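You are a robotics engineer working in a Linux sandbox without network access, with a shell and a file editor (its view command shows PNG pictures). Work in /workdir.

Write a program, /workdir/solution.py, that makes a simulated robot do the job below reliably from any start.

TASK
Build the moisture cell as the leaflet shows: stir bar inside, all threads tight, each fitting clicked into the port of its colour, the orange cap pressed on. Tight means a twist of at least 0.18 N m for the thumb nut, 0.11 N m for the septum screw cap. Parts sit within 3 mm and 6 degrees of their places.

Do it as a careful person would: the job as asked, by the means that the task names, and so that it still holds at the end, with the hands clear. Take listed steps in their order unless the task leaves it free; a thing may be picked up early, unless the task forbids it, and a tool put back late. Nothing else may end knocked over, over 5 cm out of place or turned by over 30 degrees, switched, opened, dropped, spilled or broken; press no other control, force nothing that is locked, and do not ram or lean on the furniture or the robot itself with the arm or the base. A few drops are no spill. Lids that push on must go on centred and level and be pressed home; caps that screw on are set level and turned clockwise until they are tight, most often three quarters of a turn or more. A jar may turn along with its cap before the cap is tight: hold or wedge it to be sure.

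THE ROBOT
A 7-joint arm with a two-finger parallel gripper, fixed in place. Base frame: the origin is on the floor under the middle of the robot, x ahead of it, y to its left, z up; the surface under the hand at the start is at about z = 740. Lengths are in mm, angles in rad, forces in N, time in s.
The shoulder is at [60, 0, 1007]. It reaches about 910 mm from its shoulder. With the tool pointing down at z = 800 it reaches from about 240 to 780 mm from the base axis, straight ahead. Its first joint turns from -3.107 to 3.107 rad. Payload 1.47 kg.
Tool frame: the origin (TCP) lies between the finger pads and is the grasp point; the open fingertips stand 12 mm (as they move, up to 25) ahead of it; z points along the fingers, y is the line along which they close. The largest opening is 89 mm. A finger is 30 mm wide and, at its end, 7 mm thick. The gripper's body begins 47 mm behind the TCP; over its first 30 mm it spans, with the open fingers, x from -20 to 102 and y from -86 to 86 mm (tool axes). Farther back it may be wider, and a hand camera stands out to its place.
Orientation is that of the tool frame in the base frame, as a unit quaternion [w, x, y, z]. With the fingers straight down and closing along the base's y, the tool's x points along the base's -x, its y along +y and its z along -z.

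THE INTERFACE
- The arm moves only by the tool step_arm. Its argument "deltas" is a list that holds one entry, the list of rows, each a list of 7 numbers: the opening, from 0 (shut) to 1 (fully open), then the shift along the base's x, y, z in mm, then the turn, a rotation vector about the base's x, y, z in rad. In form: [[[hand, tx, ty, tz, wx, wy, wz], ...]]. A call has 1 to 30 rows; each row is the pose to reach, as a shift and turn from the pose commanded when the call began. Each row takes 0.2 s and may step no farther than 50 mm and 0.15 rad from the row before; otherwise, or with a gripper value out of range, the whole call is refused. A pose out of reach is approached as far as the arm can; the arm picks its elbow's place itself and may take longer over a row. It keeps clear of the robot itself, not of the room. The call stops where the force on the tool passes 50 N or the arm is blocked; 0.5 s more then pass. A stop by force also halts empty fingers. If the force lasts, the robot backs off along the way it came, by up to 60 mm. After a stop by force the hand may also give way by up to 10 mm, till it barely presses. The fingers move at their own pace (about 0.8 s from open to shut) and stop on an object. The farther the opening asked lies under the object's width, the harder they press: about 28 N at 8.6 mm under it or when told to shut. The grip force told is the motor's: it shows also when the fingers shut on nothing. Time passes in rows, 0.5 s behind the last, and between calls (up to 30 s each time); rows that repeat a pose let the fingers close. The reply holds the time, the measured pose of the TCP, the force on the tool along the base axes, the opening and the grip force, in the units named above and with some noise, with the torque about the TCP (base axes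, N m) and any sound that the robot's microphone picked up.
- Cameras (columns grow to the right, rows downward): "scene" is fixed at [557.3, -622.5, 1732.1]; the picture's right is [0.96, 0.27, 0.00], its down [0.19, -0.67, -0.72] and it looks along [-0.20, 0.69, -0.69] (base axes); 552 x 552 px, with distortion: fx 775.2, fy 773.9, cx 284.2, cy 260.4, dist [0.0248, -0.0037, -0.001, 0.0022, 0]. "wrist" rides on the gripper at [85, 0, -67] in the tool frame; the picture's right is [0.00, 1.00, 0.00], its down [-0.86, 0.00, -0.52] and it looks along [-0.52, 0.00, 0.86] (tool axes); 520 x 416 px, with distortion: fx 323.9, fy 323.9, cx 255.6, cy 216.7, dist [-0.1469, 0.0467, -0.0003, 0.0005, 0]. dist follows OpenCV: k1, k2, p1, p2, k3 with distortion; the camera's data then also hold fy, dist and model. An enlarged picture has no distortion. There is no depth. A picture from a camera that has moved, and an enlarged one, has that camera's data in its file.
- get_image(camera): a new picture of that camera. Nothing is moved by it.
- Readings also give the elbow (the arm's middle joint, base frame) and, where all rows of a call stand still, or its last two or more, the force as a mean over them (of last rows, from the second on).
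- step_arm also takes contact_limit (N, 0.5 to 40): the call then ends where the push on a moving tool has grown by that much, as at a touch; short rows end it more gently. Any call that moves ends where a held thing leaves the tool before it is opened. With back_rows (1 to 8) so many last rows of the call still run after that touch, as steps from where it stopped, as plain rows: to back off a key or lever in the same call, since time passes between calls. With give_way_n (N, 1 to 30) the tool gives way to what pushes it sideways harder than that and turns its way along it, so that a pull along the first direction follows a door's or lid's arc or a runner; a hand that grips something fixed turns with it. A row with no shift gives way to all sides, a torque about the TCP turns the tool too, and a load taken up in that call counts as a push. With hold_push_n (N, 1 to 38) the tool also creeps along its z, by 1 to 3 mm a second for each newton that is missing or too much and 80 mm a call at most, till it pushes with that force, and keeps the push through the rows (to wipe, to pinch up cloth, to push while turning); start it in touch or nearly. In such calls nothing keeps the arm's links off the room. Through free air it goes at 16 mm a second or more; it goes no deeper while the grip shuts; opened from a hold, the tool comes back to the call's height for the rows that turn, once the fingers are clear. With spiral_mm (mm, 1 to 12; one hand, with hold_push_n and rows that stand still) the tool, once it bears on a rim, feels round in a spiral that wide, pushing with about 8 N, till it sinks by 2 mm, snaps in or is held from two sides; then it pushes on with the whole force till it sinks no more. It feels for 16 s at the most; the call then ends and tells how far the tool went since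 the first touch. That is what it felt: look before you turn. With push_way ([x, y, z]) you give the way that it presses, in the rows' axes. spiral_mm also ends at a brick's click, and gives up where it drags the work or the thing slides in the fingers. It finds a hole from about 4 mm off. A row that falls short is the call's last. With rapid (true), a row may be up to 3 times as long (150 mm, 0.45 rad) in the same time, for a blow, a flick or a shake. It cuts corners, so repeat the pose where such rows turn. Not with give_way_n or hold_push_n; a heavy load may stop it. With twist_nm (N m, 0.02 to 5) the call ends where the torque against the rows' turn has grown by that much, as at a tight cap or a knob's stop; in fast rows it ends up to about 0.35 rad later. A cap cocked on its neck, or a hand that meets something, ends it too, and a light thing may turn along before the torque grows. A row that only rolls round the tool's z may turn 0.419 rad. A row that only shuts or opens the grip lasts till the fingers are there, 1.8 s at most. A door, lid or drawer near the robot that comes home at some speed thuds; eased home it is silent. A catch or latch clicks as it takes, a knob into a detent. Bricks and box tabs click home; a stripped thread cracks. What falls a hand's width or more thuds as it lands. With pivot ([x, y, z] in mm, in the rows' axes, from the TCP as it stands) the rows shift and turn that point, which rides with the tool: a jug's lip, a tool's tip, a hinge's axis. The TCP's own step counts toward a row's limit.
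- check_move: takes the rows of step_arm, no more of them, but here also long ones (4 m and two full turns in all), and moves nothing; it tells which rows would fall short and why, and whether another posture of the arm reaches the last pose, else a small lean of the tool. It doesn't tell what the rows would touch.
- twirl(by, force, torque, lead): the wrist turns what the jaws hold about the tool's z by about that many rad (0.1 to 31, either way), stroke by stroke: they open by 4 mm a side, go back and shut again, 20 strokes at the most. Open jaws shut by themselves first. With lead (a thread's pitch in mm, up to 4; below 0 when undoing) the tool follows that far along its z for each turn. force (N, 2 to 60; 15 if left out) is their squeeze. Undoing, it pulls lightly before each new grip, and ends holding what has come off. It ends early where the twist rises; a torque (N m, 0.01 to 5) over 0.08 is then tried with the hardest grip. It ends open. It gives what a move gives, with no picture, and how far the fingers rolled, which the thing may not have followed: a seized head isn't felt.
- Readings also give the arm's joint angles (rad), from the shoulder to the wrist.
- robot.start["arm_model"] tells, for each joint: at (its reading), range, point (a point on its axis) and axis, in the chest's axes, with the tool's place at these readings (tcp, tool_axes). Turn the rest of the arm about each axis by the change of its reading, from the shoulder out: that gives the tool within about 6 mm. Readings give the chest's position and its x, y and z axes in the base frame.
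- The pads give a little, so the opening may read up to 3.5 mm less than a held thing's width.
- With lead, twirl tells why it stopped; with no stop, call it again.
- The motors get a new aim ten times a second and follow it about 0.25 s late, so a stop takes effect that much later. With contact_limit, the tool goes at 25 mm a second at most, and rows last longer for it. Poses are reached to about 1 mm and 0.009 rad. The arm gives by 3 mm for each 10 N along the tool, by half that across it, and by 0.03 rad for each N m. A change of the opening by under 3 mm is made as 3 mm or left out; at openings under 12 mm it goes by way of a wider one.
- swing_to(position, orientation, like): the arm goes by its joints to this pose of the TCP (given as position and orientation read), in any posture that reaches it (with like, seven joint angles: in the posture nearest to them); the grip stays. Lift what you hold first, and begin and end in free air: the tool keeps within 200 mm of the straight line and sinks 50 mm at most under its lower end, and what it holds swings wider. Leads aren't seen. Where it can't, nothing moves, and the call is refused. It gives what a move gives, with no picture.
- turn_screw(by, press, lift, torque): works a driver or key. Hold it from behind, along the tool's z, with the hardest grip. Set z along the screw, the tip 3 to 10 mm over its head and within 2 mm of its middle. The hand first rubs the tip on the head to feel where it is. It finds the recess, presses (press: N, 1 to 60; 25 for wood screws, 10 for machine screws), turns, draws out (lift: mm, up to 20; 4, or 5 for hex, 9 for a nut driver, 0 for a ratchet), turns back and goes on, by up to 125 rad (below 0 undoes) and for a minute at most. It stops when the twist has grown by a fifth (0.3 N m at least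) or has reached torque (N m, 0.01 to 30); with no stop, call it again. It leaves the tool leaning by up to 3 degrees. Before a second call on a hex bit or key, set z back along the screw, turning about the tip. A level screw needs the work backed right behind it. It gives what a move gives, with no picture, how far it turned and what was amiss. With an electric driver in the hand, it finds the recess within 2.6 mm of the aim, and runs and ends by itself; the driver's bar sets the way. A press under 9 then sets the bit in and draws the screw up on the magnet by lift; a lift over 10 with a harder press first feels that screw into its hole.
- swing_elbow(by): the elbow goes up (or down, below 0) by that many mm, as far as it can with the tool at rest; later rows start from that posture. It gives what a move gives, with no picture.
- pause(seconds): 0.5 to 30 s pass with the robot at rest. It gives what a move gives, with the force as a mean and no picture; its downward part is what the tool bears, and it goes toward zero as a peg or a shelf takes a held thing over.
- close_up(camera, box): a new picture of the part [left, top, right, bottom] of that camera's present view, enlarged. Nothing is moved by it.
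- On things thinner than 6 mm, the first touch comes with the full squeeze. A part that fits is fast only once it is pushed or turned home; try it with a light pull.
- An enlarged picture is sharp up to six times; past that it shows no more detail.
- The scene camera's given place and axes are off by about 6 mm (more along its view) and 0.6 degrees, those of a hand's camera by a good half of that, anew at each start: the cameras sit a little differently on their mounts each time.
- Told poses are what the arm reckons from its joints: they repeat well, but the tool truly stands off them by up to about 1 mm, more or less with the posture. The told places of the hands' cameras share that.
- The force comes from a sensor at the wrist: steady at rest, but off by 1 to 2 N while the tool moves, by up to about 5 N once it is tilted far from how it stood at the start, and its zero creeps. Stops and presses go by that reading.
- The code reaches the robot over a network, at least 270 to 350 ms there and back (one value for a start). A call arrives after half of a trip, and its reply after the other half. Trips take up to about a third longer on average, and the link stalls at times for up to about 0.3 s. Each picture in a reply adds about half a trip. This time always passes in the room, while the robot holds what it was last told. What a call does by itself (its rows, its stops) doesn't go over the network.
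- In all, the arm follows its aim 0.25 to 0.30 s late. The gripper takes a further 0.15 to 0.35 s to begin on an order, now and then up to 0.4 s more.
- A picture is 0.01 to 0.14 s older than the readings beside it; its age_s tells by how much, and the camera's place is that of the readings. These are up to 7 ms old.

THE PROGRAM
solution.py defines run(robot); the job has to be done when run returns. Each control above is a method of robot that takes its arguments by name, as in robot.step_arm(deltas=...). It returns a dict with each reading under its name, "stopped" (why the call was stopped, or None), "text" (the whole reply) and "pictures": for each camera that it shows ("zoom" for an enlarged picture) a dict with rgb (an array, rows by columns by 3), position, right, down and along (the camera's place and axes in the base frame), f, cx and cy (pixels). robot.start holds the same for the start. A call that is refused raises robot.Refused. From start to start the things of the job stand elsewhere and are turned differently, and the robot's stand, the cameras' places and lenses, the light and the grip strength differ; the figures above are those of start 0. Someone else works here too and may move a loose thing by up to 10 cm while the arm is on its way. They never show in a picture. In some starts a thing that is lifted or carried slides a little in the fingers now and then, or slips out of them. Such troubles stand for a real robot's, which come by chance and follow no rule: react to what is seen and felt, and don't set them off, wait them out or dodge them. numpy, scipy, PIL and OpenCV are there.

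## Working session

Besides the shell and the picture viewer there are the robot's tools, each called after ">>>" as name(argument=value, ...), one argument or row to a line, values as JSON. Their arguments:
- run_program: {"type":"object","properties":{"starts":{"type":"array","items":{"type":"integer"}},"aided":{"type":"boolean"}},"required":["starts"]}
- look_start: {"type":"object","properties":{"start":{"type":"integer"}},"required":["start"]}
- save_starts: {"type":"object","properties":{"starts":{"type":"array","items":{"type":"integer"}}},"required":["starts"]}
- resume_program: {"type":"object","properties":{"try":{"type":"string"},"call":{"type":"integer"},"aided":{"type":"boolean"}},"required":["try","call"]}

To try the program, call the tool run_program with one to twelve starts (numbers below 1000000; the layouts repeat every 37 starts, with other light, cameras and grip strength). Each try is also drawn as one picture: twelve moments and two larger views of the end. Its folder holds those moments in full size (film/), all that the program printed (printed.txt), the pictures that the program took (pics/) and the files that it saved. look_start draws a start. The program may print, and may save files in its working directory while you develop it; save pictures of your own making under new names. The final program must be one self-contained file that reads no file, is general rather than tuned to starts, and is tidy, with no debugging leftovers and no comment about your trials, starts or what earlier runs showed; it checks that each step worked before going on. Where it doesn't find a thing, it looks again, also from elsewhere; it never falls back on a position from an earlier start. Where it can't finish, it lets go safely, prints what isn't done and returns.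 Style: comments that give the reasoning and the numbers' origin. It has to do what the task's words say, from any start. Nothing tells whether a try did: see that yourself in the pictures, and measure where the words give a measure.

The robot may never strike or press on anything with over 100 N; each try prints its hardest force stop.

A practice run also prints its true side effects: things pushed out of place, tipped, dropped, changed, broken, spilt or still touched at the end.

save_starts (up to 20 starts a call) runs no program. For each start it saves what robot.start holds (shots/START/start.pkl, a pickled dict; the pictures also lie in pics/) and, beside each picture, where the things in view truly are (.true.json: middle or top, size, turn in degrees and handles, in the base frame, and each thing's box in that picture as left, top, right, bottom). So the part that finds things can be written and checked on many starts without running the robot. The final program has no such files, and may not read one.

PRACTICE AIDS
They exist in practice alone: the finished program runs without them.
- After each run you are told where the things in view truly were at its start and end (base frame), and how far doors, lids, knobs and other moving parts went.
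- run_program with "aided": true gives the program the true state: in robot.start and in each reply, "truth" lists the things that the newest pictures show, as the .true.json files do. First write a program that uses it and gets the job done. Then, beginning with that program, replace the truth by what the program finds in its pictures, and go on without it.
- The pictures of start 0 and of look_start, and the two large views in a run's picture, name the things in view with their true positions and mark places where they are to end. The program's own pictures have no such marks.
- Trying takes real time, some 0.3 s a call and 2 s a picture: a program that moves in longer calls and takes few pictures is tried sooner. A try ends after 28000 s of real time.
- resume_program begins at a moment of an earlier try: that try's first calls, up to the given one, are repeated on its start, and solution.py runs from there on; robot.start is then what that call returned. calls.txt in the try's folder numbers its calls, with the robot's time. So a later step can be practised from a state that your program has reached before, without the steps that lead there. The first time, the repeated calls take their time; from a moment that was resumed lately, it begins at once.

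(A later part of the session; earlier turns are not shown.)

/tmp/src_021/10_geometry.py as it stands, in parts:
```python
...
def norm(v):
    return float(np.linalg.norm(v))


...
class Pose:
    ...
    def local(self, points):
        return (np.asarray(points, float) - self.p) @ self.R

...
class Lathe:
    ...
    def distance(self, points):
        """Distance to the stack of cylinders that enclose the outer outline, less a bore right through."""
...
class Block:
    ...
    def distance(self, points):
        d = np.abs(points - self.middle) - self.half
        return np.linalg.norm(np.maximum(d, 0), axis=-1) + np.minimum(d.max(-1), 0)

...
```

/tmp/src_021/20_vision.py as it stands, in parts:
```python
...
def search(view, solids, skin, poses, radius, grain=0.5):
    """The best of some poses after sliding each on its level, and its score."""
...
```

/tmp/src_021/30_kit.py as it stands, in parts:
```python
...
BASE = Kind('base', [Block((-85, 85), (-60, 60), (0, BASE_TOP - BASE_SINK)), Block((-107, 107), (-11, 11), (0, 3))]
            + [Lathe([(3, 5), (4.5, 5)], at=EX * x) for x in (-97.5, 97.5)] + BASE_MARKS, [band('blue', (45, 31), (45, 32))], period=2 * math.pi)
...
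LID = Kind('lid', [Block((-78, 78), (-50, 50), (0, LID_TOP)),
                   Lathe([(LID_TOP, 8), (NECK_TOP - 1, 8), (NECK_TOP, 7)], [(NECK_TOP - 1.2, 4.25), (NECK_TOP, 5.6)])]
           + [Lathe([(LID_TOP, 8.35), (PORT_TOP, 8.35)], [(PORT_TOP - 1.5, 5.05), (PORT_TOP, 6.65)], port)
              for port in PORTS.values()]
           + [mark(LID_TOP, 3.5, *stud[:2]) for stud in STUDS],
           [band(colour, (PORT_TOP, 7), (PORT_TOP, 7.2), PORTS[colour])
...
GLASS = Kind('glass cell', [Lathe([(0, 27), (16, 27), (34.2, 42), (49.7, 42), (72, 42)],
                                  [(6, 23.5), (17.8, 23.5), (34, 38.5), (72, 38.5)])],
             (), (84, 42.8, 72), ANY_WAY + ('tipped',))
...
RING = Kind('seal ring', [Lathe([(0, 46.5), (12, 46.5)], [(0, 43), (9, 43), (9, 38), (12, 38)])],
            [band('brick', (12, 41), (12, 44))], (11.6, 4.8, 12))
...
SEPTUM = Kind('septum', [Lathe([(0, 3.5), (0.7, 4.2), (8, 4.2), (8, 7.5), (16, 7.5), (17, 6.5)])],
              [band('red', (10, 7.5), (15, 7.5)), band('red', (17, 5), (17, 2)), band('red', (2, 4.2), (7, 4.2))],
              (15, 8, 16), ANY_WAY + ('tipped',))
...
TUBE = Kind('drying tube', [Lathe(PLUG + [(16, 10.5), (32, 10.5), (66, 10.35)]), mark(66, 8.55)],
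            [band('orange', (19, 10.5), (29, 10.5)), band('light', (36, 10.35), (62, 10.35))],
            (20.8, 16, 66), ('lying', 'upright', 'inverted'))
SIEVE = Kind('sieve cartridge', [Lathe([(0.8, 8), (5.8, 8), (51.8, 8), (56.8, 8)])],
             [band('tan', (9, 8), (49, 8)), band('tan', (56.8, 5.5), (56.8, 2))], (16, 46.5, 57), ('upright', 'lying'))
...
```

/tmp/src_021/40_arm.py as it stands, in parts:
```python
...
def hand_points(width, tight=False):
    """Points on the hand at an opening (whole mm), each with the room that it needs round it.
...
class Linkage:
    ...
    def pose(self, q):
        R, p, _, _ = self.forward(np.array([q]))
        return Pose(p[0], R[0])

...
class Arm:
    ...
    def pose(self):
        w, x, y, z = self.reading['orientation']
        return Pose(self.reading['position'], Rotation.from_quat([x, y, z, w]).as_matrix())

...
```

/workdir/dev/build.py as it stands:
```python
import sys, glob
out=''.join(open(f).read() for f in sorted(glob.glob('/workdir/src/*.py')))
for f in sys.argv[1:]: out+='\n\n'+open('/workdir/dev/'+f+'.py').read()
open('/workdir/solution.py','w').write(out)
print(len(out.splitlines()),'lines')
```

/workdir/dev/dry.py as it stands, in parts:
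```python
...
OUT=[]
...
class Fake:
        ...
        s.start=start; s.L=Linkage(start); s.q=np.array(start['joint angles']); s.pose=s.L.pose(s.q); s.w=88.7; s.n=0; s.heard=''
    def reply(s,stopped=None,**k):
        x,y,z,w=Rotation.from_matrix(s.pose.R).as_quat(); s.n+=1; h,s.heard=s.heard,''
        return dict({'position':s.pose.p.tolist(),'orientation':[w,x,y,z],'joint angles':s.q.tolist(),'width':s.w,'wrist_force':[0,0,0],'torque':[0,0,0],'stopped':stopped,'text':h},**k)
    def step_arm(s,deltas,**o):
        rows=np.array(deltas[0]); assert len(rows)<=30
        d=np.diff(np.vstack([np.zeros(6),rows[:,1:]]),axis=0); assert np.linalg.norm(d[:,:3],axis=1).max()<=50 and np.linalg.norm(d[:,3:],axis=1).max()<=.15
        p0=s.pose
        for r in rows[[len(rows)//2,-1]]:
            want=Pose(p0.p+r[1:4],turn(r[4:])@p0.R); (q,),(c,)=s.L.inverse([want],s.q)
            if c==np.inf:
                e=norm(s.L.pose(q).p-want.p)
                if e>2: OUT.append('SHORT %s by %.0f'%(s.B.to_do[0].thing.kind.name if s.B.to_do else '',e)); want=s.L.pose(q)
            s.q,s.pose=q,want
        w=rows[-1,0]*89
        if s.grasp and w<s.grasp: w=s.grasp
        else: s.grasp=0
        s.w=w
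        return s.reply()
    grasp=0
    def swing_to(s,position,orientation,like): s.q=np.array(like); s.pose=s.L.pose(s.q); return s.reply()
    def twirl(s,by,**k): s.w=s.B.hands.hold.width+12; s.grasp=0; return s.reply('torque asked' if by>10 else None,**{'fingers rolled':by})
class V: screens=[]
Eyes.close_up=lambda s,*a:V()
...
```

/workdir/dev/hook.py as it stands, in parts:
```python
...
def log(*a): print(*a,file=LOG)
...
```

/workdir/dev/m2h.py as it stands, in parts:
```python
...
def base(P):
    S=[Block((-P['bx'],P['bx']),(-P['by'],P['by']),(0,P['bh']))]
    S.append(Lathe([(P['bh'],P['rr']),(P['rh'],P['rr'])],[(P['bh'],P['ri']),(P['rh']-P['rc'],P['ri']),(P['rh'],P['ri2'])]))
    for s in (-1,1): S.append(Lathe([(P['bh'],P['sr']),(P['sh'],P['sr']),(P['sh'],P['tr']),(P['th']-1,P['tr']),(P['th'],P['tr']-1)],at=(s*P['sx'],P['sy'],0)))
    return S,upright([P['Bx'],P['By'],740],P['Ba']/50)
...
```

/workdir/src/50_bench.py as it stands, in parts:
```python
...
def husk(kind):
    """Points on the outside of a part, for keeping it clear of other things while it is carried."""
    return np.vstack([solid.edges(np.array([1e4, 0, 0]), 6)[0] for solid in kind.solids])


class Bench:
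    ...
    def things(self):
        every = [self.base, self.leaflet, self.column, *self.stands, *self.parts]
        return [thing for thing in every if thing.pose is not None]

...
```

```bash
cd /workdir/dev; python - <<'E'
s=open('dry.py').read()
s=s.replace("""    def reply(s,stopped=None,**k):
""","""    def audit(s,pose,w):
        B=s.B; b=B.bench
        if b.base.pose is None: return
        pts=pose(hand_points(round(w))[0]); c=B.pilot.carried
        for what,P in (('hand',pts),)+((('load',pose(B.pilot.seat(husk(c.kind)))),) if c else ()):
            for t in b.things():
                if t is c or norm(t.middle-pose.p)>t.kind.size+220: continue
                own=t.pose.local(P)
                if t.kind.hull.distance(own).min()>0: continue
                g=min(so.distance(own).min() for so in t.kind.solids)
                cur=B.to_do[0] if B.to_do else None
                if g<-0.3 and not (what=='load' and (t in b.stands or cur and (t is cur.host or t.kind in (RING,GLASS,SEPTUM,LID,SIEVE) and cur.host.kind in (BASE,LID,TUBE) and g>-4))) and not (cur and t is cur.thing and g>-3.5):
                    m='HIT %s/%s in %s'%(what,t.kind.name,cur and cur.thing.kind.name)
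                    if not any(o.startswith(m) for o in OUT): OUT.append(m+' %.1f'%g)
    def reply(s,stopped=None,**k):
        s.audit(s.pose,s.w)
""")
s=s.replace("""            s.q,s.pose=q,want
""","""            s.q,s.pose=q,want; s.audit(want,s.w)
""")
s=s.replace("""    def swing_to(s,position,orientation,like): s.q=np.array(like);""","""    def swing_to(s,position,orientation,like):
        for q in np.linspace(s.q,like,7)[1:-1]: s.audit(s.L.pose(q),s.w)
        s.q=np.array(like);""")
open('dry.py','w').write(s)
E
(timeout 570 python dry.py 0 1 2 3 4 5 6 > /tmp/d1.txt 2>&1 & timeout 570 python dry.py 7 8 9 10 11 12 13 > /tmp/d2.txt 2>&1; wait); cat /tmp/d1.txt /tmp/d2.txt | cut -c1-400
```

```text
0 None ok 296 calls 38s | HIT hand/glass cell in stir bar -10.4; HIT hand/glass cell in seal ring -4.2; HIT load/glass cell in dosing tip -10.3; HIT load/glass cell in electrode -10.3; park port stopper; HIT load/glass cell in drain tube -10.3
1 None ok 323 calls 49s | park port stopper; drag [423.78  95.37 770.77] [ 0.    0.2  -0.98] [70.  -0.8  0. ]; HIT hand/port stopper in glass cell -7.8; HIT hand/glass cell in stir bar -10.4; HIT hand/glass cell in seal ring -4.2; park thumb nut; HIT load/glass cell in dosing tip -10.3; HIT load/glass cell in electrode -10.3; HIT load/glass cell in drain tube -10.3
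2 None ok 300 calls 54s | HIT hand/glass cell in stir bar -10.4; HIT hand/glass cell in seal ring -4.2; park drying tube; HIT load/glass cell in dosing tip -10.3; HIT load/glass cell in electrode -10.3; park port stopper; HIT load/glass cell in drain tube -10.3
3 None ok 294 calls 30s | HIT hand/glass cell in stir bar -10.4; HIT hand/glass cell in seal ring -4.2; park thumb nut; HIT load/glass cell in dosing tip -10.3; HIT load/glass cell in electrode -10.3; HIT load/glass cell in drain tube -10.3
4 None ok 277 calls 34s | HIT hand/glass cell in stir bar -10.4; HIT hand/glass cell in seal ring -4.2; HIT load/glass cell in dosing tip -10.3; HIT hand/septum screw cap in dosing tip -0.3; HIT load/glass cell in electrode -10.3; HIT load/glass cell in drain tube -10.3
5 None ok 291 calls 37s | park sieve cartridge; HIT hand/glass cell in stir bar -10.4; HIT hand/glass cell in seal ring -4.2; HIT hand/drying tube in sieve cartridge -1.0; HIT load/glass cell in dosing tip -10.3; HIT load/glass cell in electrode -10.3; HIT load/glass cell in drain tube -10.3
6 None ok 315 calls 40s | HIT hand/glass cell in stir bar -10.4; HIT hand/glass cell in seal ring -4.2; park thumb nut; park thumb nut; HIT load/glass cell in dosing tip -10.3; HIT load/glass cell in electrode -10.3; HIT load/glass cell in drain tube -10.3
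7 None ok 308 calls 53s | HIT hand/glass cell in stir bar -10.4; HIT hand/glass cell in seal ring -4.2; park septum screw cap; park drying tube; HIT load/glass cell in dosing tip -10.3; HIT hand/septum screw cap in dosing tip -0.3; HIT load/glass cell in electrode -10.3; HIT load/glass cell in drain tube -10.3
8 None ok 276 calls 28s | HIT hand/glass cell in stir bar -10.4; HIT hand/glass cell in seal ring -4.2; HIT load/glass cell in dosing tip -10.3; HIT load/glass cell in electrode -10.3; HIT load/glass cell in drain tube -10.3
9 None ok 300 calls 37s | park drying tube; HIT hand/glass cell in stir bar -10.4; HIT hand/glass cell in seal ring -4.2; HIT load/glass cell in dosing tip -10.3; HIT hand/septum screw cap in dosing tip -0.3; HIT load/glass cell in electrode -10.3; HIT hand/septum screw cap in electrode -0.3; HIT load/glass cell in drain tube -10.3
10 None Traceback (most recent call last):
  File "/workdir/dev/dry.py", line 91, in dry
    try: B.build(); B.withdraw(); res='ok'
         ~~~~~~~^^
  File "/workdir/src/90_build.py", line 69, in build
    self.persist(lambda: self.carry_out(step), 7)
    ~~~~~~~~~~~~^^^^^^^^^^^^^^^^^^^^^^^^^^^^^^^^^
  File "/workdir/src/90_build.py", line 78, in persist
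    return action()
  File "/workdir/src/90_build.py", line 69, in <lambda>
    self.persist(lambda: self.carry_out(step), 7)
                         ~~~~~~~~~~~~~~^^^^^^
  File "/workdir/src/90_build.py", line 166, in carry_out
    self.insert(step)
    ~~~~~~~~~~~^^^^^^
  File "/workdir/src/90_build.py", line 210, in insert
    placing = self.fetch(step)
  File "/workdir/src/90_build.py", line 149, in fetch
    self.eyes.find_again(thing)
    ~~~~~~~~~~~~~~~~~~~~^^^^^^^
  File "/workdir/src/80_eyes.py", line 112, in find_again
    for views in self.rounds(point=point):
                 ~~~~~~~~~~~^^^^^^^^^^^^^
  File "/workdir/src/80_eyes.py", line 98, in rounds
    fresh = self.wide_views(stations, aside)
  File "/workdir/src/80_eyes.py", line 31, in wide_views
    views = [self.wide_view(point, [base.yaw + math.pi / 2 + aside]) for point in points]
             ~~~~~~~~~~~~~~^^^^^^^^^^^^^^^^^^^^^^^^^^^^^^^^^^^^^^^^^
  File "/workdir/src/80_eyes.py", line 23, in wide_view
    return self.arm.look() if self.pilot.go_to_any(poses) else None
           ~~~~~~~~~~~~~^^
  File "/workdir/src/40_arm.py", line 253, in look
    picture = self.call('get_image', camera='wrist')['pictures']['wrist']
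              ~~~~~~~~~^^^^^^^^^^^^^^^^^^^^^^^^^^^^^
  File "/workdir/src/40_arm.py", line 161, in call
    reply = getattr(self.robot, control)(**arguments)
            ~~~~~~~^^^^^^^^^^^^^^^^^^^^^
AttributeError: 'Fake' object has no attribute 'get_image'
 19 calls 7s | 
11 None ok 303 calls 41s | HIT hand/glass cell in stir bar -10.4; HIT hand/glass cell in seal ring -4.2; park drying tube; HIT load/glass cell in dosing tip -10.3; HIT load/glass cell in electrode -10.3; HIT load/glass cell in drain tube -10.3
12 None ok 323 calls 49s | park septum; drag [543.19 458.75 767.77] [-0.14 -0.14 -0.98] [-49.5  49.5   0. ]; HIT hand/septum in glass cell -3.8; HIT hand/glass cell in stir bar -10.4; park seal ring; HIT hand/glass cell in seal ring -4.2; HIT load/glass cell in dosing tip -10.3; HIT hand/septum screw cap in dosing tip -0.3; HIT load/glass cell in electrode -10.3; HIT hand/septum screw cap in elect
13 None ok 285 calls 49s | HIT hand/glass cell in stir bar -10.4; HIT hand/glass cell in seal ring -4.2; HIT load/glass cell in dosing tip -10.3; HIT load/glass cell in electrode -10.3; HIT load/glass cell in drain tube -10.3
```

```bash
cd /workdir; python - <<'E'
import glob,re
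for d in sorted(glob.glob('runs/02[018]_start*')):
    cur=None; out=[]
    for l in open(d+'/log.txt'):
        if l.startswith('# inspect'): cur=l.split('[')[0][10:].strip()
        if 'left the tool' in l and l[0].isdigit(): out.append('SLIP %s z=%s'%(cur,re.search(r' p \[([^\]]*)\]',l)[1].split(',')[2]))
        if l.startswith('# TROUBLE') and 'left the tool' not in l: out.append(l[10:50].strip())
    if out: print(d[5:],out)
E
```

```text
020_start19 ['the fingers can not get at the thumb nut', 'the fingers can not get at the thumb nut']
020_start37 ['the fingers can not get at the thumb nut', 'the fingers can not get at the thumb nut']
020_start39 ['SLIP drying tube z= 819.0', 'the fingers met something on their way t', 'swing_to was refused: it found no way th']
020_start40 ['the glass cell could not be taken', 'the glass cell could not be taken']
020_start41 ['the glass cell could not be taken', 'the glass cell was not found']
020_start42 ['the fingers can not get at the glass cel', 'the fingers can not get at the glass cel']
020_start43 ['the septum could not be taken', 'the fingers did not close on the septum']
020_start44 ['the glass cell could not be taken', 'the glass cell could not be taken']
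020_start45 ['the fingers met something on their way t', 'the fingers met something on their way t']
020_start46 ['the fingers can not get at the septum sc', 'the fingers can not get at the septum sc']
020_start47 ['the fingers can not get at the electrode', 'the fingers can not get at the electrode']
021_start1 ['SLIP seal ring z= 801.3']
021_start12 ['SLIP glass cell z= 1005.0', 'SLIP port stopper z= 887.8']
021_start15 ['SLIP stir bar z= 993.9', 'SLIP stir bar z= 961.4']
021_start16 ['the seal ring is not at its place', 'the seal ring was not found', 'the fingers did not close on the seal ri', 'the fingers did not close on the seal ri', 'the fingers did not close on the seal ri', 'the fingers did not close on the seal ri']
021_start18 ['the fingers did not close on the drying']
021_start19 ['the fingers did not close on the septum']
021_start37 ['SLIP glass cell z= 897.4', 'the fingers did not close on the glass c', 'the drying tube is not at its place']
021_start40 ['the port stopper does not go in']
021_start43 ['SLIP drying tube z= 815.0']
028_start83 ['the fingers did not close on the seal ri', 'the fingers met something on their way t']
028_start85 ['the fingers did not close on the lid', 'SLIP lid z= 828.5']
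028_start90 ['the drying tube does not go in', 'the drying tube does not go in', 'the drying tube does not go in', 'the drying tube is not at its place', 'no clear way was found', 'no clear way was found']
```

```bash
cd /workdir; python dev/build.py hook y1; rm -rf /tmp/src_029; cp -r src /tmp/src_029; rm -rf runs/01[0-6]_*/p[0-9]*.pkl 2>/dev/null
```

```text
2575 lines
```

>>> run_program(
  starts=[90,112,114,115,118,121,123,124,126,127,129,130],
  aided=true,
)

```text
start 90: the program ran to its end; ended at 938 s after 334 calls; force stops 0; side effects: none; picture: runs/029_start90/film.png
truly, at the start (base frame, mm): glass cell middle [176.0, 798.0, 776.0], turned 55.0 degrees; cell stir bar middle [47.0, 551.0, 744.0], turned -55.0 degrees; seal ring middle [87.0, 700.0, 746.0], turned -15.0 degrees; cell lid middle [273.0, 390.0, 754.0], turned 139.0 degrees; septum middle [371.0, 557.0, 748.0], turned 98.0 degrees; sieve cartridge middle [410.0, 153.0, 748.0], turned -59.0 degrees; thumb nut middle [380.0, 249.0, 748.0], turned -28.0 degrees; thumb nut middle [306.0, 729.0, 748.0], turned 143.0 degrees; septum screw cap middle [301.0, 526.0, 750.0], turned -40.0 degrees; platinum electrode middle [639.0, 365.0, 798.0], turned -42.0 degrees; dosing tip middle [713.0, 298.0, 795.0], turned -42.0 degrees; drain tube middle [676.0, 332.0, 795.0], turned -42.0 degrees; port stopper middle [544.0, 344.0, 748.0], turned 160.0 degrees; drying tube middle [609.0, 469.0, 750.0], turned 70.0 degrees; drying tube cap middle [467.0, 306.0, 753.0], turned -54.0 degrees; sieve stand middle [453.0, 206.0, 753.0], turned -59.0 degrees
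truly, at the end (base frame, mm): glass cell middle [444.0, 445.0, 811.0], turned -80.0 degrees; cell stir bar middle [453.0, 440.0, 783.0], turned -134.0 degrees; seal ring middle [444.0, 445.0, 844.0], turned 66.0 degrees; cell lid middle [444.0, 445.0, 864.0], turned -45.0 degrees; sieve cartridge middle [410.0, 153.0, 748.0], turned -59.0 degrees; thumb nut middle [503.0, 413.0, 868.0], turned -42.0 degrees; thumb nut middle [413.0, 503.0, 868.0], turned 122.0 degrees; septum screw cap middle [444.0, 445.0, 880.0], turned -112.0 degrees; platinum electrode middle [639.0, 365.0, 798.0], turned -42.0 degrees; dosing tip middle [713.0, 298.0, 795.0], turned -42.0 degrees; drain tube middle [676.0, 332.0, 795.0], turned -42.0 degrees; port stopper middle [544.0, 344.0, 748.0], turned 160.0 degrees; drying tube middle [250.0, 374.0, 751.0], turned 153.0 degrees; drying tube cap middle [467.0, 306.0, 753.0], turned -54.0 degrees; septum stand middle [200.0, 568.0, 747.0], turned -45.0 degrees; sieve stand middle [453.0, 206.0, 753.0], turned -59.0 degrees
Trying again: the fingers did not close on the septum screw cap.
Trying again: swing_to was refused: it found no way there; nothing moved.
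Trying again: swing_to was refused: it found no way there; nothing moved.
Trying again: swing_to was refused: it found no way there; nothing moved.
Trying again: swing_to was refused: it found no way there; nothing moved.
Trying again: swing_to was refused: it found no way there; nothing moved.
Trying again: swing_to was refused: it found no way there; nothing moved.
Stopped: swing_to was refused: it found no way there; nothing moved. Not done: drying tube, sieve cartridge, orange cap, dosing tip, electrode, port stopper, drain tube.

start 112: the program ran to its end; ended at 1306 s after 550 calls; force stops 0; side effects: none; picture: runs/029_start112/film.png
truly, at the start (base frame, mm): glass cell middle [471.0, 602.0, 776.0], turned 167.0 degrees; cell stir bar middle [455.0, 495.0, 744.0], turned 11.0 degrees; seal ring middle [320.0, 621.0, 746.0], turned -80.0 degrees; cell lid middle [280.0, 267.0, 754.0], turned -109.0 degrees; septum middle [433.0, 328.0, 748.0], turned -79.0 degrees; sieve cartridge middle [572.0, -91.0, 769.0], turned 142.0 degrees; thumb nut middle [534.0, 254.0, 748.0], turned 134.0 degrees; thumb nut middle [226.0, 576.0, 748.0], turned 164.0 degrees; septum screw cap middle [530.0, 381.0, 750.0], turned 108.0 degrees; platinum electrode middle [447.0, -33.0, 798.0], turned -83.0 degrees; dosing tip middle [459.0, -132.0, 795.0], turned -83.0 degrees; drain tube middle [453.0, -82.0, 795.0], turned -83.0 degrees; port stopper middle [464.0, 102.0, 749.0], turned 53.0 degrees; drying tube middle [245.0, -173.0, 750.0], turned -127.0 degrees; drying tube cap middle [545.0, -24.0, 753.0], turned 21.0 degrees; septum stand middle [343.0, 460.0, 747.0], turned -90.0 degrees
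truly, at the end (base frame, mm): glass cell middle [429.0, 200.0, 811.0], turned 2.0 degrees; cell lid middle [429.0, 200.0, 864.0], turned -90.0 degrees; septum middle [429.0, 200.0, 879.0], turned -111.0 degrees; thumb nut middle [448.0, 264.0, 868.0], turned -9.0 degrees; thumb nut middle [448.0, 136.0, 868.0], turned 71.0 degrees; septum screw cap middle [429.0, 200.0, 880.0], turned 58.0 degrees; platinum electrode middle [437.0, 227.0, 862.0], turned -172.0 degrees; dosing tip middle [437.0, 174.0, 859.0], turned 113.0 degrees; drain tube middle [406.0, 217.0, 859.0], turned -33.0 degrees; port stopper middle [406.0, 184.0, 877.0], turned 130.0 degrees; drying tube middle [457.0, 200.0, 885.0], turned -45.0 degrees; drying tube cap middle [457.0, 200.0, 922.0], turned 171.0 degrees; sieve stand middle [253.0, 10.0, 753.0], turned -90.0 degrees; septum stand middle [343.0, 460.0, 747.0], turned -90.0 degrees; moisture cell leaflet middle [727.0, 235.0, 873.0], turned -99.0 degrees; electrode holder stand middle [453.0, -82.0, 772.0], turned -83.0 degrees
Trying again: the fingers met something on their way to the glass cell.
The moisture cell is built.

start 114: the program ran to its end; ended at 1116 s after 446 calls; force stops 0; side effects: none; picture: runs/029_start114/film.png
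truly, at the start (base frame, mm): glass cell middle [367.0, 584.0, 776.0], turned 74.0 degrees; cell stir bar middle [117.0, 608.0, 744.0], turned -8.0 degrees; seal ring middle [295.0, 695.0, 746.0], turned -58.0 degrees; cell lid middle [348.0, 309.0, 754.0], turned -37.0 degrees; septum middle [136.0, 535.0, 748.0], turned 105.0 degrees; sieve cartridge middle [607.0, 84.0, 769.0], turned -128.0 degrees; thumb nut middle [230.0, 418.0, 748.0], turned 23.0 degrees; thumb nut middle [180.0, 780.0, 748.0], turned -96.0 degrees; septum screw cap middle [108.0, 460.0, 750.0], turned -111.0 degrees; platinum electrode middle [644.0, 334.0, 798.0], turned -55.0 degrees; dosing tip middle [701.0, 251.0, 795.0], turned -55.0 degrees; drain tube middle [673.0, 293.0, 795.0], turned -55.0 degrees; port stopper middle [445.0, 198.0, 748.0], turned 146.0 degrees; drying tube middle [506.0, 247.0, 750.0], turned 16.0 degrees; drying tube cap middle [743.0, 131.0, 753.0], turned 14.0 degrees; sieve stand middle [490.0, 151.0, 753.0], turned -45.0 degrees
truly, at the end (base frame, mm): glass cell middle [480.0, 409.0, 811.0], turned -137.0 degrees; cell lid middle [479.0, 409.0, 864.0], turned -45.0 degrees; thumb nut middle [539.0, 378.0, 868.0], turned -19.0 degrees; thumb nut middle [448.0, 468.0, 868.0], turned -95.0 degrees; septum screw cap middle [479.0, 409.0, 880.0], turned -165.0 degrees; platinum electrode middle [466.0, 434.0, 862.0], turned -80.0 degrees; dosing tip middle [503.0, 396.0, 859.0], turned -150.0 degrees; drain tube middle [451.0, 405.0, 859.0], turned 18.0 degrees; port stopper middle [474.0, 382.0, 878.0], turned -75.0 degrees; drying tube middle [498.0, 429.0, 885.0], turned 120.0 degrees; drying tube cap middle [498.0, 429.0, 922.0], turned -58.0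 degrees; electrode holder stand middle [672.0, 292.0, 772.0], turned -55.0 degrees; septum stand middle [235.0, 532.0, 747.0], turned -45.0 degrees; sieve stand middle [490.0, 151.0, 753.0], turned -45.0 degrees; moisture cell leaflet middle [723.0, 605.0, 873.0], turned -52.0 degrees; stopper stand middle [621.0, 168.0, 754.0], turned -45.0 degrees
The moisture cell is built.

start 115: the program ran to its end; ended at 1104 s after 432 calls; force stops 0; side effects: none; picture: runs/029_start115/film.png
truly, at the start (base frame, mm): glass cell middle [390.0, 544.0, 776.0], turned 160.0 degrees; cell stir bar middle [373.0, 423.0, 744.0], turned 40.0 degrees; seal ring middle [155.0, 633.0, 746.0], turned 76.0 degrees; cell lid middle [384.0, 209.0, 754.0], turned 111.0 degrees; septum middle [172.0, 413.0, 748.0], turned -64.0 degrees; sieve cartridge middle [698.0, -23.0, 769.0], turned -7.0 degrees; thumb nut middle [209.0, 354.0, 748.0], turned -41.0 degrees; thumb nut middle [-1.0, 482.0, 748.0], turned -49.0 degrees; septum screw cap middle [269.0, 368.0, 750.0], turned -61.0 degrees; platinum electrode middle [673.0, 202.0, 798.0], turned -27.0 degrees; dosing tip middle [762.0, 156.0, 795.0], turned -27.0 degrees; drain tube middle [718.0, 179.0, 795.0], turned -27.0 degrees; port stopper middle [715.0, 40.0, 748.0], turned -118.0 degrees; drying tube middle [658.0, 300.0, 750.0], turned 173.0 degrees; drying tube cap middle [573.0, 0.0, 753.0], turned 46.0 degrees; sieve stand middle [490.0, 80.0, 753.0], turned -45.0 degrees
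truly, at the end (base frame, mm): glass cell middle [479.0, 339.0, 811.0], turned 131.0 degrees; cell lid middle [480.0, 338.0, 864.0], turned -45.0 degrees; thumb nut middle [539.0, 307.0, 868.0], turned -69.0 degrees; thumb nut middle [448.0, 397.0, 868.0], turned -144.0 degrees; septum screw cap middle [480.0, 338.0, 880.0], turned -92.0 degrees; platinum electrode middle [467.0, 363.0, 862.0], turned 47.0 degrees; dosing tip middle [505.0, 326.0, 859.0], turned 85.0 degrees; drain tube middle [452.0, 334.0, 859.0], turned -33.0 degrees; port stopper middle [475.0, 311.0, 878.0], turned -76.0 degrees; drying tube middle [500.0, 358.0, 885.0], turned 128.0 degrees; drying tube cap middle [500.0, 358.0, 922.0], turned 56.0 degrees; moisture cell leaflet middle [632.0, 571.0, 873.0], turned -48.0 degrees; septum stand middle [235.0, 462.0, 747.0], turned -45.0 degrees; sieve stand middle [490.0, 80.0, 753.0], turned -45.0 degrees; stopper stand middle [621.0, 98.0, 754.0], turned -45.0 degrees; electrode holder stand middle [717.0, 179.0, 772.0], turned -27.0 degrees
The moisture cell is built.

start 118: the program ran to its end; ended at 1263 s after 491 calls; force stops 0; side effects: none; picture: runs/029_start118/film.png
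truly, at the start (base frame, mm): glass cell middle [421.0, 471.0, 776.0], turned 151.0 degrees; cell stir bar middle [242.0, 313.0, 744.0], turned 57.0 degrees; seal ring middle [163.0, 581.0, 746.0], turned 139.0 degrees; cell lid middle [331.0, 275.0, 754.0], turned 51.0 degrees; septum middle [338.0, 672.0, 748.0], turned 155.0 degrees; sieve cartridge middle [759.0, 18.0, 769.0], turned 132.0 degrees; thumb nut middle [200.0, 362.0, 748.0], turned -136.0 degrees; thumb nut middle [351.0, 619.0, 748.0], turned 121.0 degrees; septum screw cap middle [458.0, 229.0, 750.0], turned 110.0 degrees; platinum electrode middle [694.0, 172.0, 798.0], turned -45.0 degrees; dosing tip middle [764.0, 101.0, 795.0], turned -45.0 degrees; drain tube middle [729.0, 137.0, 795.0], turned -45.0 degrees; port stopper middle [583.0, 125.0, 748.0], turned -66.0 degrees; drying tube middle [830.0, 177.0, 750.0], turned 104.0 degrees; drying tube cap middle [477.0, 138.0, 753.0], turned 131.0 degrees; septum stand middle [271.0, 426.0, 747.0], turned -45.0 degrees
truly, at the end (base frame, mm): cell lid middle [515.0, 304.0, 864.0], turned -45.0 degrees; septum middle [515.0, 304.0, 879.0], turned -35.0 degrees; thumb nut middle [574.0, 272.0, 868.0], turned -177.0 degrees; thumb nut middle [484.0, 362.0, 868.0], turned 173.0 degrees; septum screw cap middle [515.0, 304.0, 880.0], turned -107.0 degrees; platinum electrode middle [502.0, 329.0, 862.0], turned -118.0 degrees; dosing tip middle [540.0, 291.0, 859.0], turned 34.0 degrees; drain tube middle [487.0, 299.0, 859.0], turned 74.0 degrees; port stopper middle [510.0, 276.0, 877.0], turned -106.0 degrees; drying tube middle [534.0, 324.0, 885.0], turned 119.0 degrees; drying tube cap middle [534.0, 324.0, 922.0], turned 142.0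 degrees; moisture cell leaflet middle [685.0, 486.0, 873.0], turned -45.0 degrees; septum stand middle [271.0, 426.0, 747.0], turned -45.0 degrees; sieve stand middle [525.0, 45.0, 753.0], turned -45.0 degrees; stopper stand middle [656.0, 84.0, 754.0], turned -50.0 degrees; electrode holder stand middle [729.0, 136.0, 772.0], turned -45.0 degrees
The moisture cell is built.

start 121: the program ran to its end; ended at 1101 s after 438 calls; force stops 0; side effects: none; picture: runs/029_start121/film.png
truly, at the start (base frame, mm): glass cell middle [400.0, 443.0, 776.0], turned 44.0 degrees; cell stir bar middle [107.0, 481.0, 744.0], turned 88.0 degrees; seal ring middle [337.0, 583.0, 746.0], turned -37.0 degrees; cell lid middle [379.0, 179.0, 754.0], turned -50.0 degrees; septum middle [341.0, 374.0, 748.0], turned 150.0 degrees; sieve cartridge middle [739.0, -95.0, 769.0], turned -118.0 degrees; thumb nut middle [148.0, 353.0, 748.0], turned -100.0 degrees; thumb nut middle [209.0, 317.0, 748.0], turned 111.0 degrees; septum screw cap middle [10.0, 457.0, 750.0], turned -172.0 degrees; platinum electrode middle [686.0, 109.0, 798.0], turned -53.0 degrees; dosing tip middle [747.0, 29.0, 795.0], turned -53.0 degrees; drain tube middle [717.0, 69.0, 795.0], turned -53.0 degrees; port stopper middle [637.0, -71.0, 748.0], turned -16.0 degrees; drying tube middle [656.0, 242.0, 750.0], turned 78.0 degrees; drying tube cap middle [589.0, 190.0, 753.0], turned -122.0 degrees; sieve stand middle [490.0, 9.0, 753.0], turned -45.0 degrees
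truly, at the end (base frame, mm): glass cell middle [479.0, 266.0, 811.0], turned 47.0 degrees; cell lid middle [480.0, 267.0, 864.0], turned -45.0 degrees; septum middle [480.0, 266.0, 879.0], turned 168.0 degrees; thumb nut middle [448.0, 327.0, 868.0], turned -144.0 degrees; thumb nut middle [539.0, 236.0, 868.0], turned -31.0 degrees; septum screw cap middle [480.0, 267.0, 880.0], turned 169.0 degrees; platinum electrode middle [467.0, 292.0, 862.0], turned 160.0 degrees; dosing tip middle [505.0, 254.0, 859.0], turned 60.0 degrees; drain tube middle [452.0, 262.0, 859.0], turned -114.0 degrees; port stopper middle [475.0, 239.0, 877.0], turned -90.0 degrees; drying tube middle [499.0, 286.0, 885.0], turned -60.0 degrees; drying tube cap middle [499.0, 286.0, 922.0], turned -91.0 degrees; sieve stand middle [490.0, 9.0, 753.0], turned -45.0 degrees; septum stand middle [235.0, 391.0, 747.0], turned -45.0 degrees; moisture cell leaflet middle [673.0, 510.0, 873.0], turned -48.0 degrees; stopper stand middle [621.0, 27.0, 754.0], turned -45.0 degrees
Trying again: the fingers did not close on the glass cell.
The moisture cell is built.

start 123: the program ran to its end; ended at 1618 s after 852 calls; force stops 0; side effects: none; picture: runs/029_start123/film.png
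truly, at the start (base frame, mm): glass cell middle [197.0, 627.0, 776.0], turned 9.0 degrees; cell stir bar middle [368.0, 514.0, 744.0], turned -114.0 degrees; seal ring middle [519.0, 703.0, 746.0], turned 122.0 degrees; cell lid middle [396.0, 297.0, 754.0], turned -51.0 degrees; septum middle [517.0, 470.0, 748.0], turned 59.0 degrees; sieve cartridge middle [654.0, 288.0, 769.0], turned 141.0 degrees; thumb nut middle [254.0, 380.0, 748.0], turned -161.0 degrees; thumb nut middle [434.0, 162.0, 748.0], turned -32.0 degrees; septum screw cap middle [208.0, 428.0, 750.0], turned 147.0 degrees; platinum electrode middle [723.0, 331.0, 798.0], turned -49.0 degrees; dosing tip middle [789.0, 256.0, 795.0], turned -49.0 degrees; drain tube middle [756.0, 293.0, 795.0], turned -49.0 degrees; port stopper middle [552.0, 226.0, 748.0], turned -136.0 degrees; drying tube middle [771.0, 68.0, 750.0], turned -81.0 degrees; drying tube cap middle [657.0, -26.0, 753.0], turned 103.0 degrees; sieve stand middle [523.0, 134.0, 753.0], turned -52.0 degrees
truly, at the end (base frame, mm): glass cell middle [515.0, 374.0, 811.0], turned -35.0 degrees; cell lid middle [515.0, 373.0, 864.0], turned -45.0 degrees; septum middle [60.0, 561.0, 747.0], turned 180.0 degrees; sieve cartridge middle [654.0, 288.0, 769.0], turned 141.0 degrees; thumb nut middle [574.0, 342.0, 868.0], turned 152.0 degrees; thumb nut middle [484.0, 433.0, 868.0], turned -15.0 degrees; septum screw cap middle [208.0, 428.0, 750.0], turned 147.0 degrees; platinum electrode middle [723.0, 331.0, 798.0], turned -49.0 degrees; dosing tip middle [789.0, 256.0, 795.0], turned -49.0 degrees; drain tube middle [756.0, 293.0, 795.0], turned -49.0 degrees; port stopper middle [552.0, 226.0, 748.0], turned -136.0 degrees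; drying tube middle [771.0, 68.0, 750.0], turned -81.0 degrees; drying tube cap middle [657.0, -26.0, 753.0], turned 103.0 degrees; septum stand middle [271.0, 497.0, 747.0], turned -45.0 degrees
Trying again: the septum could not be taken.
Trying again: the septum could not be taken.
Trying again: the septum could not be taken.
Trying again: the septum could not be taken.
Trying again: the septum could not be taken.
Trying again: the septum could not be taken.
Stopped: the septum could not be taken. Not done: septum, septum screw cap, drying tube, sieve cartridge, orange cap, dosing tip, electrode, port stopper, drain tube.

start 124: the program ran to its end; ended at 1180 s after 447 calls; force stops 0; side effects: none; picture: runs/029_start124/film.png
truly, at the start (base frame, mm): glass cell middle [322.0, 501.0, 776.0], turned -5.0 degrees; cell stir bar middle [34.0, 530.0, 744.0], turned -22.0 degrees; seal ring middle [269.0, 646.0, 746.0], turned 97.0 degrees; cell lid middle [245.0, 311.0, 754.0], turned -52.0 degrees; septum middle [435.0, 446.0, 748.0], turned -41.0 degrees; sieve cartridge middle [344.0, 175.0, 769.0], turned 134.0 degrees; thumb nut middle [384.0, 214.0, 748.0], turned 87.0 degrees; thumb nut middle [-60.0, 545.0, 748.0], turned -47.0 degrees; septum screw cap middle [184.0, 422.0, 750.0], turned -79.0 degrees; platinum electrode middle [569.0, 232.0, 798.0], turned -48.0 degrees; dosing tip middle [635.0, 158.0, 795.0], turned -48.0 degrees; drain tube middle [602.0, 195.0, 795.0], turned -48.0 degrees; port stopper middle [617.0, 277.0, 748.0], turned -172.0 degrees; drying tube middle [609.0, 46.0, 750.0], turned 22.0 degrees; drying tube cap middle [473.0, 415.0, 753.0], turned 153.0 degrees; septum stand middle [129.0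, 497.0, 747.0], turned -45.0 degrees
truly, at the end (base frame, mm): glass cell middle [374.0, 374.0, 811.0], turned -55.0 degrees; cell lid middle [373.0, 374.0, 864.0], turned -45.0 degrees; thumb nut middle [433.0, 342.0, 868.0], turned -43.0 degrees; thumb nut middle [342.0, 433.0, 868.0], turned 26.0 degrees; septum screw cap middle [373.0, 374.0, 880.0], turned 37.0 degrees; platinum electrode middle [360.0, 399.0, 862.0], turned 34.0 degrees; dosing tip middle [398.0, 361.0, 859.0], turned -150.0 degrees; drain tube middle [345.0, 369.0, 859.0], turned 120.0 degrees; port stopper middle [369.0, 346.0, 878.0], turned -75.0 degrees; drying tube middle [393.0, 393.0, 885.0], turned -14.0 degrees; drying tube cap middle [393.0, 393.0, 922.0], turned -158.0 degrees; septum stand middle [129.0, 497.0, 747.0], turned -45.0 degrees; moisture cell leaflet middle [631.0, 503.0, 873.0], turned -44.0 degrees; sieve stand middle [384.0, 115.0, 753.0], turned -45.0 degrees; stopper stand middle [515.0, 133.0, 754.0], turned -45.0 degrees; electrode holder stand middle [601.0, 195.0, 772.0], turned -49.0 degrees
Trying again: the fingers did not close on the lid.
The moisture cell is built.

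start 126: the program ran to its end; ended at 1201 s after 455 calls; force stops 0; side effects: none; picture: runs/029_start126/film.png
truly, at the start (base frame, mm): glass cell middle [342.0, 596.0, 776.0], turned -71.0 degrees; cell stir bar middle [286.0, 503.0, 744.0], turned 146.0 degrees; seal ring middle [201.0, 697.0, 746.0], turned -30.0 degrees; cell lid middle [328.0, 265.0, 754.0], turned 48.0 degrees; septum middle [317.0, 453.0, 748.0], turned 136.0 degrees; sieve cartridge middle [434.0, 212.0, 769.0], turned -27.0 degrees; thumb nut middle [521.0, 238.0, 748.0], turned -44.0 degrees; thumb nut middle [83.0, 542.0, 748.0], turned 103.0 degrees; septum screw cap middle [242.0, 306.0, 750.0], turned -105.0 degrees; platinum electrode middle [618.0, 250.0, 798.0], turned -44.0 degrees; dosing tip middle [689.0, 181.0, 795.0], turned -44.0 degrees; drain tube middle [654.0, 216.0, 795.0], turned -44.0 degrees; port stopper middle [686.0, 58.0, 748.0], turned -70.0 degrees; drying tube middle [654.0, 137.0, 750.0], turned 101.0 degrees; drying tube cap middle [600.0, 1.0, 753.0], turned 164.0 degrees; septum stand middle [200.0, 497.0, 747.0], turned -45.0 degrees
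truly, at the end (base frame, mm): glass cell middle [445.0, 374.0, 811.0], turned -90.0 degrees; cell lid middle [445.0, 374.0, 864.0], turned -45.0 degrees; thumb nut middle [413.0, 433.0, 868.0], turned -33.0 degrees; thumb nut middle [503.0, 342.0, 868.0], turned 45.0 degrees; septum screw cap middle [445.0, 374.0, 880.0], turned -119.0 degrees; platinum electrode middle [432.0, 399.0, 862.0], turned 12.0 degrees; dosing tip middle [470.0, 361.0, 859.0], turned -154.0 degrees; drain tube middle [417.0, 369.0, 859.0], turned 101.0 degrees; port stopper middle [440.0, 346.0, 877.0], turned -74.0 degrees; drying tube middle [465.0, 394.0, 885.0], turned 64.0 degrees; drying tube cap middle [465.0, 394.0, 922.0], turned -176.0 degrees; sieve stand middle [455.0, 115.0, 753.0], turned -45.0 degrees; septum stand middle [200.0, 497.0, 747.0], turned -45.0 degrees; electrode holder stand middle [653.0, 215.0, 772.0], turned -44.0 degrees; moisture cell leaflet middle [574.0, 661.0, 873.0], turned -40.0 degrees; stopper stand middle [577.0, 137.0, 754.0], turned -44.0 degrees
The moisture cell is built.

start 127: the program ran to its end; ended at 915 s after 300 calls; force stops 0; side effects: none; picture: runs/029_start127/film.png
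truly, at the start (base frame, mm): glass cell middle [176.0, 798.0, 776.0], turned 55.0 degrees; cell stir bar middle [47.0, 551.0, 744.0], turned -55.0 degrees; seal ring middle [87.0, 700.0, 746.0], turned -15.0 degrees; cell lid middle [273.0, 390.0, 754.0], turned 139.0 degrees; septum middle [371.0, 557.0, 748.0], turned 98.0 degrees; sieve cartridge middle [410.0, 153.0, 748.0], turned -59.0 degrees; thumb nut middle [380.0, 249.0, 748.0], turned -28.0 degrees; thumb nut middle [306.0, 729.0, 748.0], turned 143.0 degrees; septum screw cap middle [301.0, 526.0, 750.0], turned -40.0 degrees; platinum electrode middle [639.0, 365.0, 798.0], turned -42.0 degrees; dosing tip middle [713.0, 298.0, 795.0], turned -42.0 degrees; drain tube middle [676.0, 332.0, 795.0], turned -42.0 degrees; port stopper middle [544.0, 344.0, 748.0], turned 160.0 degrees; drying tube middle [609.0, 469.0, 750.0], turned 70.0 degrees; drying tube cap middle [467.0, 306.0, 753.0], turned -54.0 degrees; sieve stand middle [453.0, 206.0, 753.0], turned -59.0 degrees
truly, at the end (base frame, mm): glass cell middle [445.0, 443.0, 811.0], turned -123.0 degrees; cell stir bar middle [436.0, 446.0, 783.0], turned 28.0 degrees; seal ring middle [445.0, 444.0, 844.0], turned 75.0 degrees; cell lid middle [445.0, 444.0, 864.0], turned -45.0 degrees; sieve cartridge middle [410.0, 153.0, 748.0], turned -59.0 degrees; thumb nut middle [503.0, 413.0, 868.0], turned -39.0 degrees; thumb nut middle [413.0, 503.0, 868.0], turned -134.0 degrees; septum screw cap middle [445.0, 444.0, 880.0], turned -63.0 degrees; platinum electrode middle [639.0, 365.0, 798.0], turned -42.0 degrees; dosing tip middle [713.0, 298.0, 795.0], turned -42.0 degrees; drain tube middle [676.0, 332.0, 795.0], turned -42.0 degrees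; port stopper middle [544.0, 344.0, 748.0], turned 160.0 degrees; drying tube middle [251.0, 374.0, 751.0], turned 153.0 degrees; drying tube cap middle [467.0, 306.0, 753.0], turned -54.0 degrees; septum stand middle [200.0, 568.0, 747.0], turned -45.0 degrees; stopper stand middle [585.0, 204.0, 754.0], turned -45.0 degrees
Trying again: swing_to was refused: it found no way there; nothing moved.
Trying again: swing_to was refused: it found no way there; nothing moved.
Trying again: swing_to was refused: it found no way there; nothing moved.
Trying again: swing_to was refused: it found no way there; nothing moved.
Trying again: swing_to was refused: it found no way there; nothing moved.
Trying again: swing_to was refused: it found no way there; nothing moved.
Stopped: swing_to was refused: it found no way there; nothing moved. Not done: drying tube, sieve cartridge, orange cap, dosing tip, electrode, port stopper, drain tube.

start 129: the program ran to its end; ended at 1216 s after 489 calls; force stops 0; side effects: none; picture: runs/029_start129/film.png
truly, at the start (base frame, mm): glass cell middle [515.0, 130.0, 776.0], turned 61.0 degrees; cell stir bar middle [532.0, 279.0, 744.0], turned 177.0 degrees; seal ring middle [363.0, 282.0, 746.0], turned -96.0 degrees; cell lid middle [308.0, -110.0, 754.0], turned 114.0 degrees; septum middle [383.0, 12.0, 748.0], turned 27.0 degrees; sieve cartridge middle [286.0, -257.0, 748.0], turned -7.0 degrees; thumb nut middle [594.0, -26.0, 748.0], turned 89.0 degrees; thumb nut middle [563.0, 38.0, 748.0], turned -124.0 degrees; septum screw cap middle [613.0, 151.0, 750.0], turned 22.0 degrees; platinum electrode middle [490.0, -319.0, 798.0], turned -86.0 degrees; dosing tip middle [497.0, -419.0, 795.0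], turned -86.0 degrees; drain tube middle [494.0, -369.0, 795.0], turned -86.0 degrees; port stopper middle [580.0, -453.0, 748.0], turned 173.0 degrees; drying tube middle [563.0, -287.0, 750.0], turned -75.0 degrees; drying tube cap middle [424.0, -550.0, 753.0], turned 62.0 degrees; sieve stand middle [286.0, -324.0, 753.0], turned -96.0 degrees
truly, at the end (base frame, mm): glass cell middle [479.0, -150.0, 811.0], turned 21.0 degrees; cell stir bar middle [481.0, -159.0, 783.0], turned 160.0 degrees; cell lid middle [479.0, -150.0, 864.0], turned -90.0 degrees; septum middle [479.0, -151.0, 879.0], turned 60.0 degrees; thumb nut middle [498.0, -86.0, 868.0], turned 75.0 degrees; thumb nut middle [498.0, -214.0, 868.0], turned -158.0 degrees; septum screw cap middle [479.0, -150.0, 880.0], turned -8.0 degrees; platinum electrode middle [487.0, -124.0, 862.0], turned 74.0 degrees; dosing tip middle [487.0, -177.0, 859.0], turned -87.0 degrees; drain tube middle [456.0, -134.0, 859.0], turned 169.0 degrees; port stopper middle [456.0, -167.0, 878.0], turned -120.0 degrees; drying tube middle [507.0, -150.0, 885.0], turned 1.0 degrees; drying tube cap middle [507.0, -150.0, 922.0], turned 104.0 degrees; electrode holder stand middle [493.0, -369.0, 772.0], turned -86.0 degrees; moisture cell leaflet middle [765.0, -114.0, 873.0], turned -98.0 degrees; sieve stand middle [286.0, -324.0, 753.0], turned -96.0 degrees
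Trying again: the fingers did not close on the drying tube.
The moisture cell is built.

start 130: the program ran to its end; ended at 1348 s after 526 calls; force stops 0; side effects: none; picture: runs/029_start130/film.png
truly, at the start (base frame, mm): glass cell middle [353.0, 487.0, 776.0], turned -41.0 degrees; cell stir bar middle [292.0, 536.0, 744.0], turned -104.0 degrees; seal ring middle [201.0, 621.0, 746.0], turned 9.0 degrees; cell lid middle [369.0, 231.0, 754.0], turned 66.0 degrees; septum middle [516.0, 437.0, 748.0], turned -5.0 degrees; sieve cartridge middle [635.0, 412.0, 769.0], turned 9.0 degrees; thumb nut middle [501.0, 532.0, 748.0], turned 75.0 degrees; thumb nut middle [287.0, 337.0, 748.0], turned -133.0 degrees; septum screw cap middle [139.0, 528.0, 750.0], turned 169.0 degrees; platinum electrode middle [667.0, 289.0, 798.0], turned -57.0 degrees; dosing tip middle [721.0, 205.0, 795.0], turned -57.0 degrees; drain tube middle [694.0, 247.0, 795.0], turned -57.0 degrees; port stopper middle [761.0, 48.0, 748.0], turned -145.0 degrees; drying tube middle [619.0, 199.0, 750.0], turned -130.0 degrees; drying tube cap middle [689.0, -2.0, 753.0], turned 102.0 degrees; septum stand middle [235.0, 462.0, 747.0], turned -45.0 degrees
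truly, at the end (base frame, mm): glass cell middle [480.0, 338.0, 811.0], turned 117.0 degrees; seal ring middle [480.0, 338.0, 844.0], turned 110.0 degrees; cell lid middle [480.0, 338.0, 864.0], turned -45.0 degrees; thumb nut middle [448.0, 397.0, 868.0], turned -128.0 degrees; thumb nut middle [539.0, 307.0, 868.0], turned 1.0 degrees; septum screw cap middle [480.0, 338.0, 880.0], turned -14.0 degrees; platinum electrode middle [467.0, 363.0, 862.0], turned 99.0 degrees; dosing tip middle [505.0, 325.0, 859.0], turned 173.0 degrees; drain tube middle [452.0, 334.0, 859.0], turned 103.0 degrees; port stopper middle [476.0, 310.0, 878.0], turned -63.0 degrees; drying tube middle [500.0, 358.0, 885.0], turned 103.0 degrees; drying tube cap middle [500.0, 358.0, 922.0], turned 35.0 degrees; electrode holder stand middle [693.0, 246.0, 772.0], turned -57.0 degrees; sieve stand middle [490.0, 80.0, 753.0], turned -45.0 degrees; septum stand middle [235.0, 462.0, 747.0], turned -45.0 degrees; moisture cell leaflet middle [617.0, 623.0, 873.0], turned -47.0 degrees
Trying again: the seal ring does not go in.
The moisture cell is built.
```

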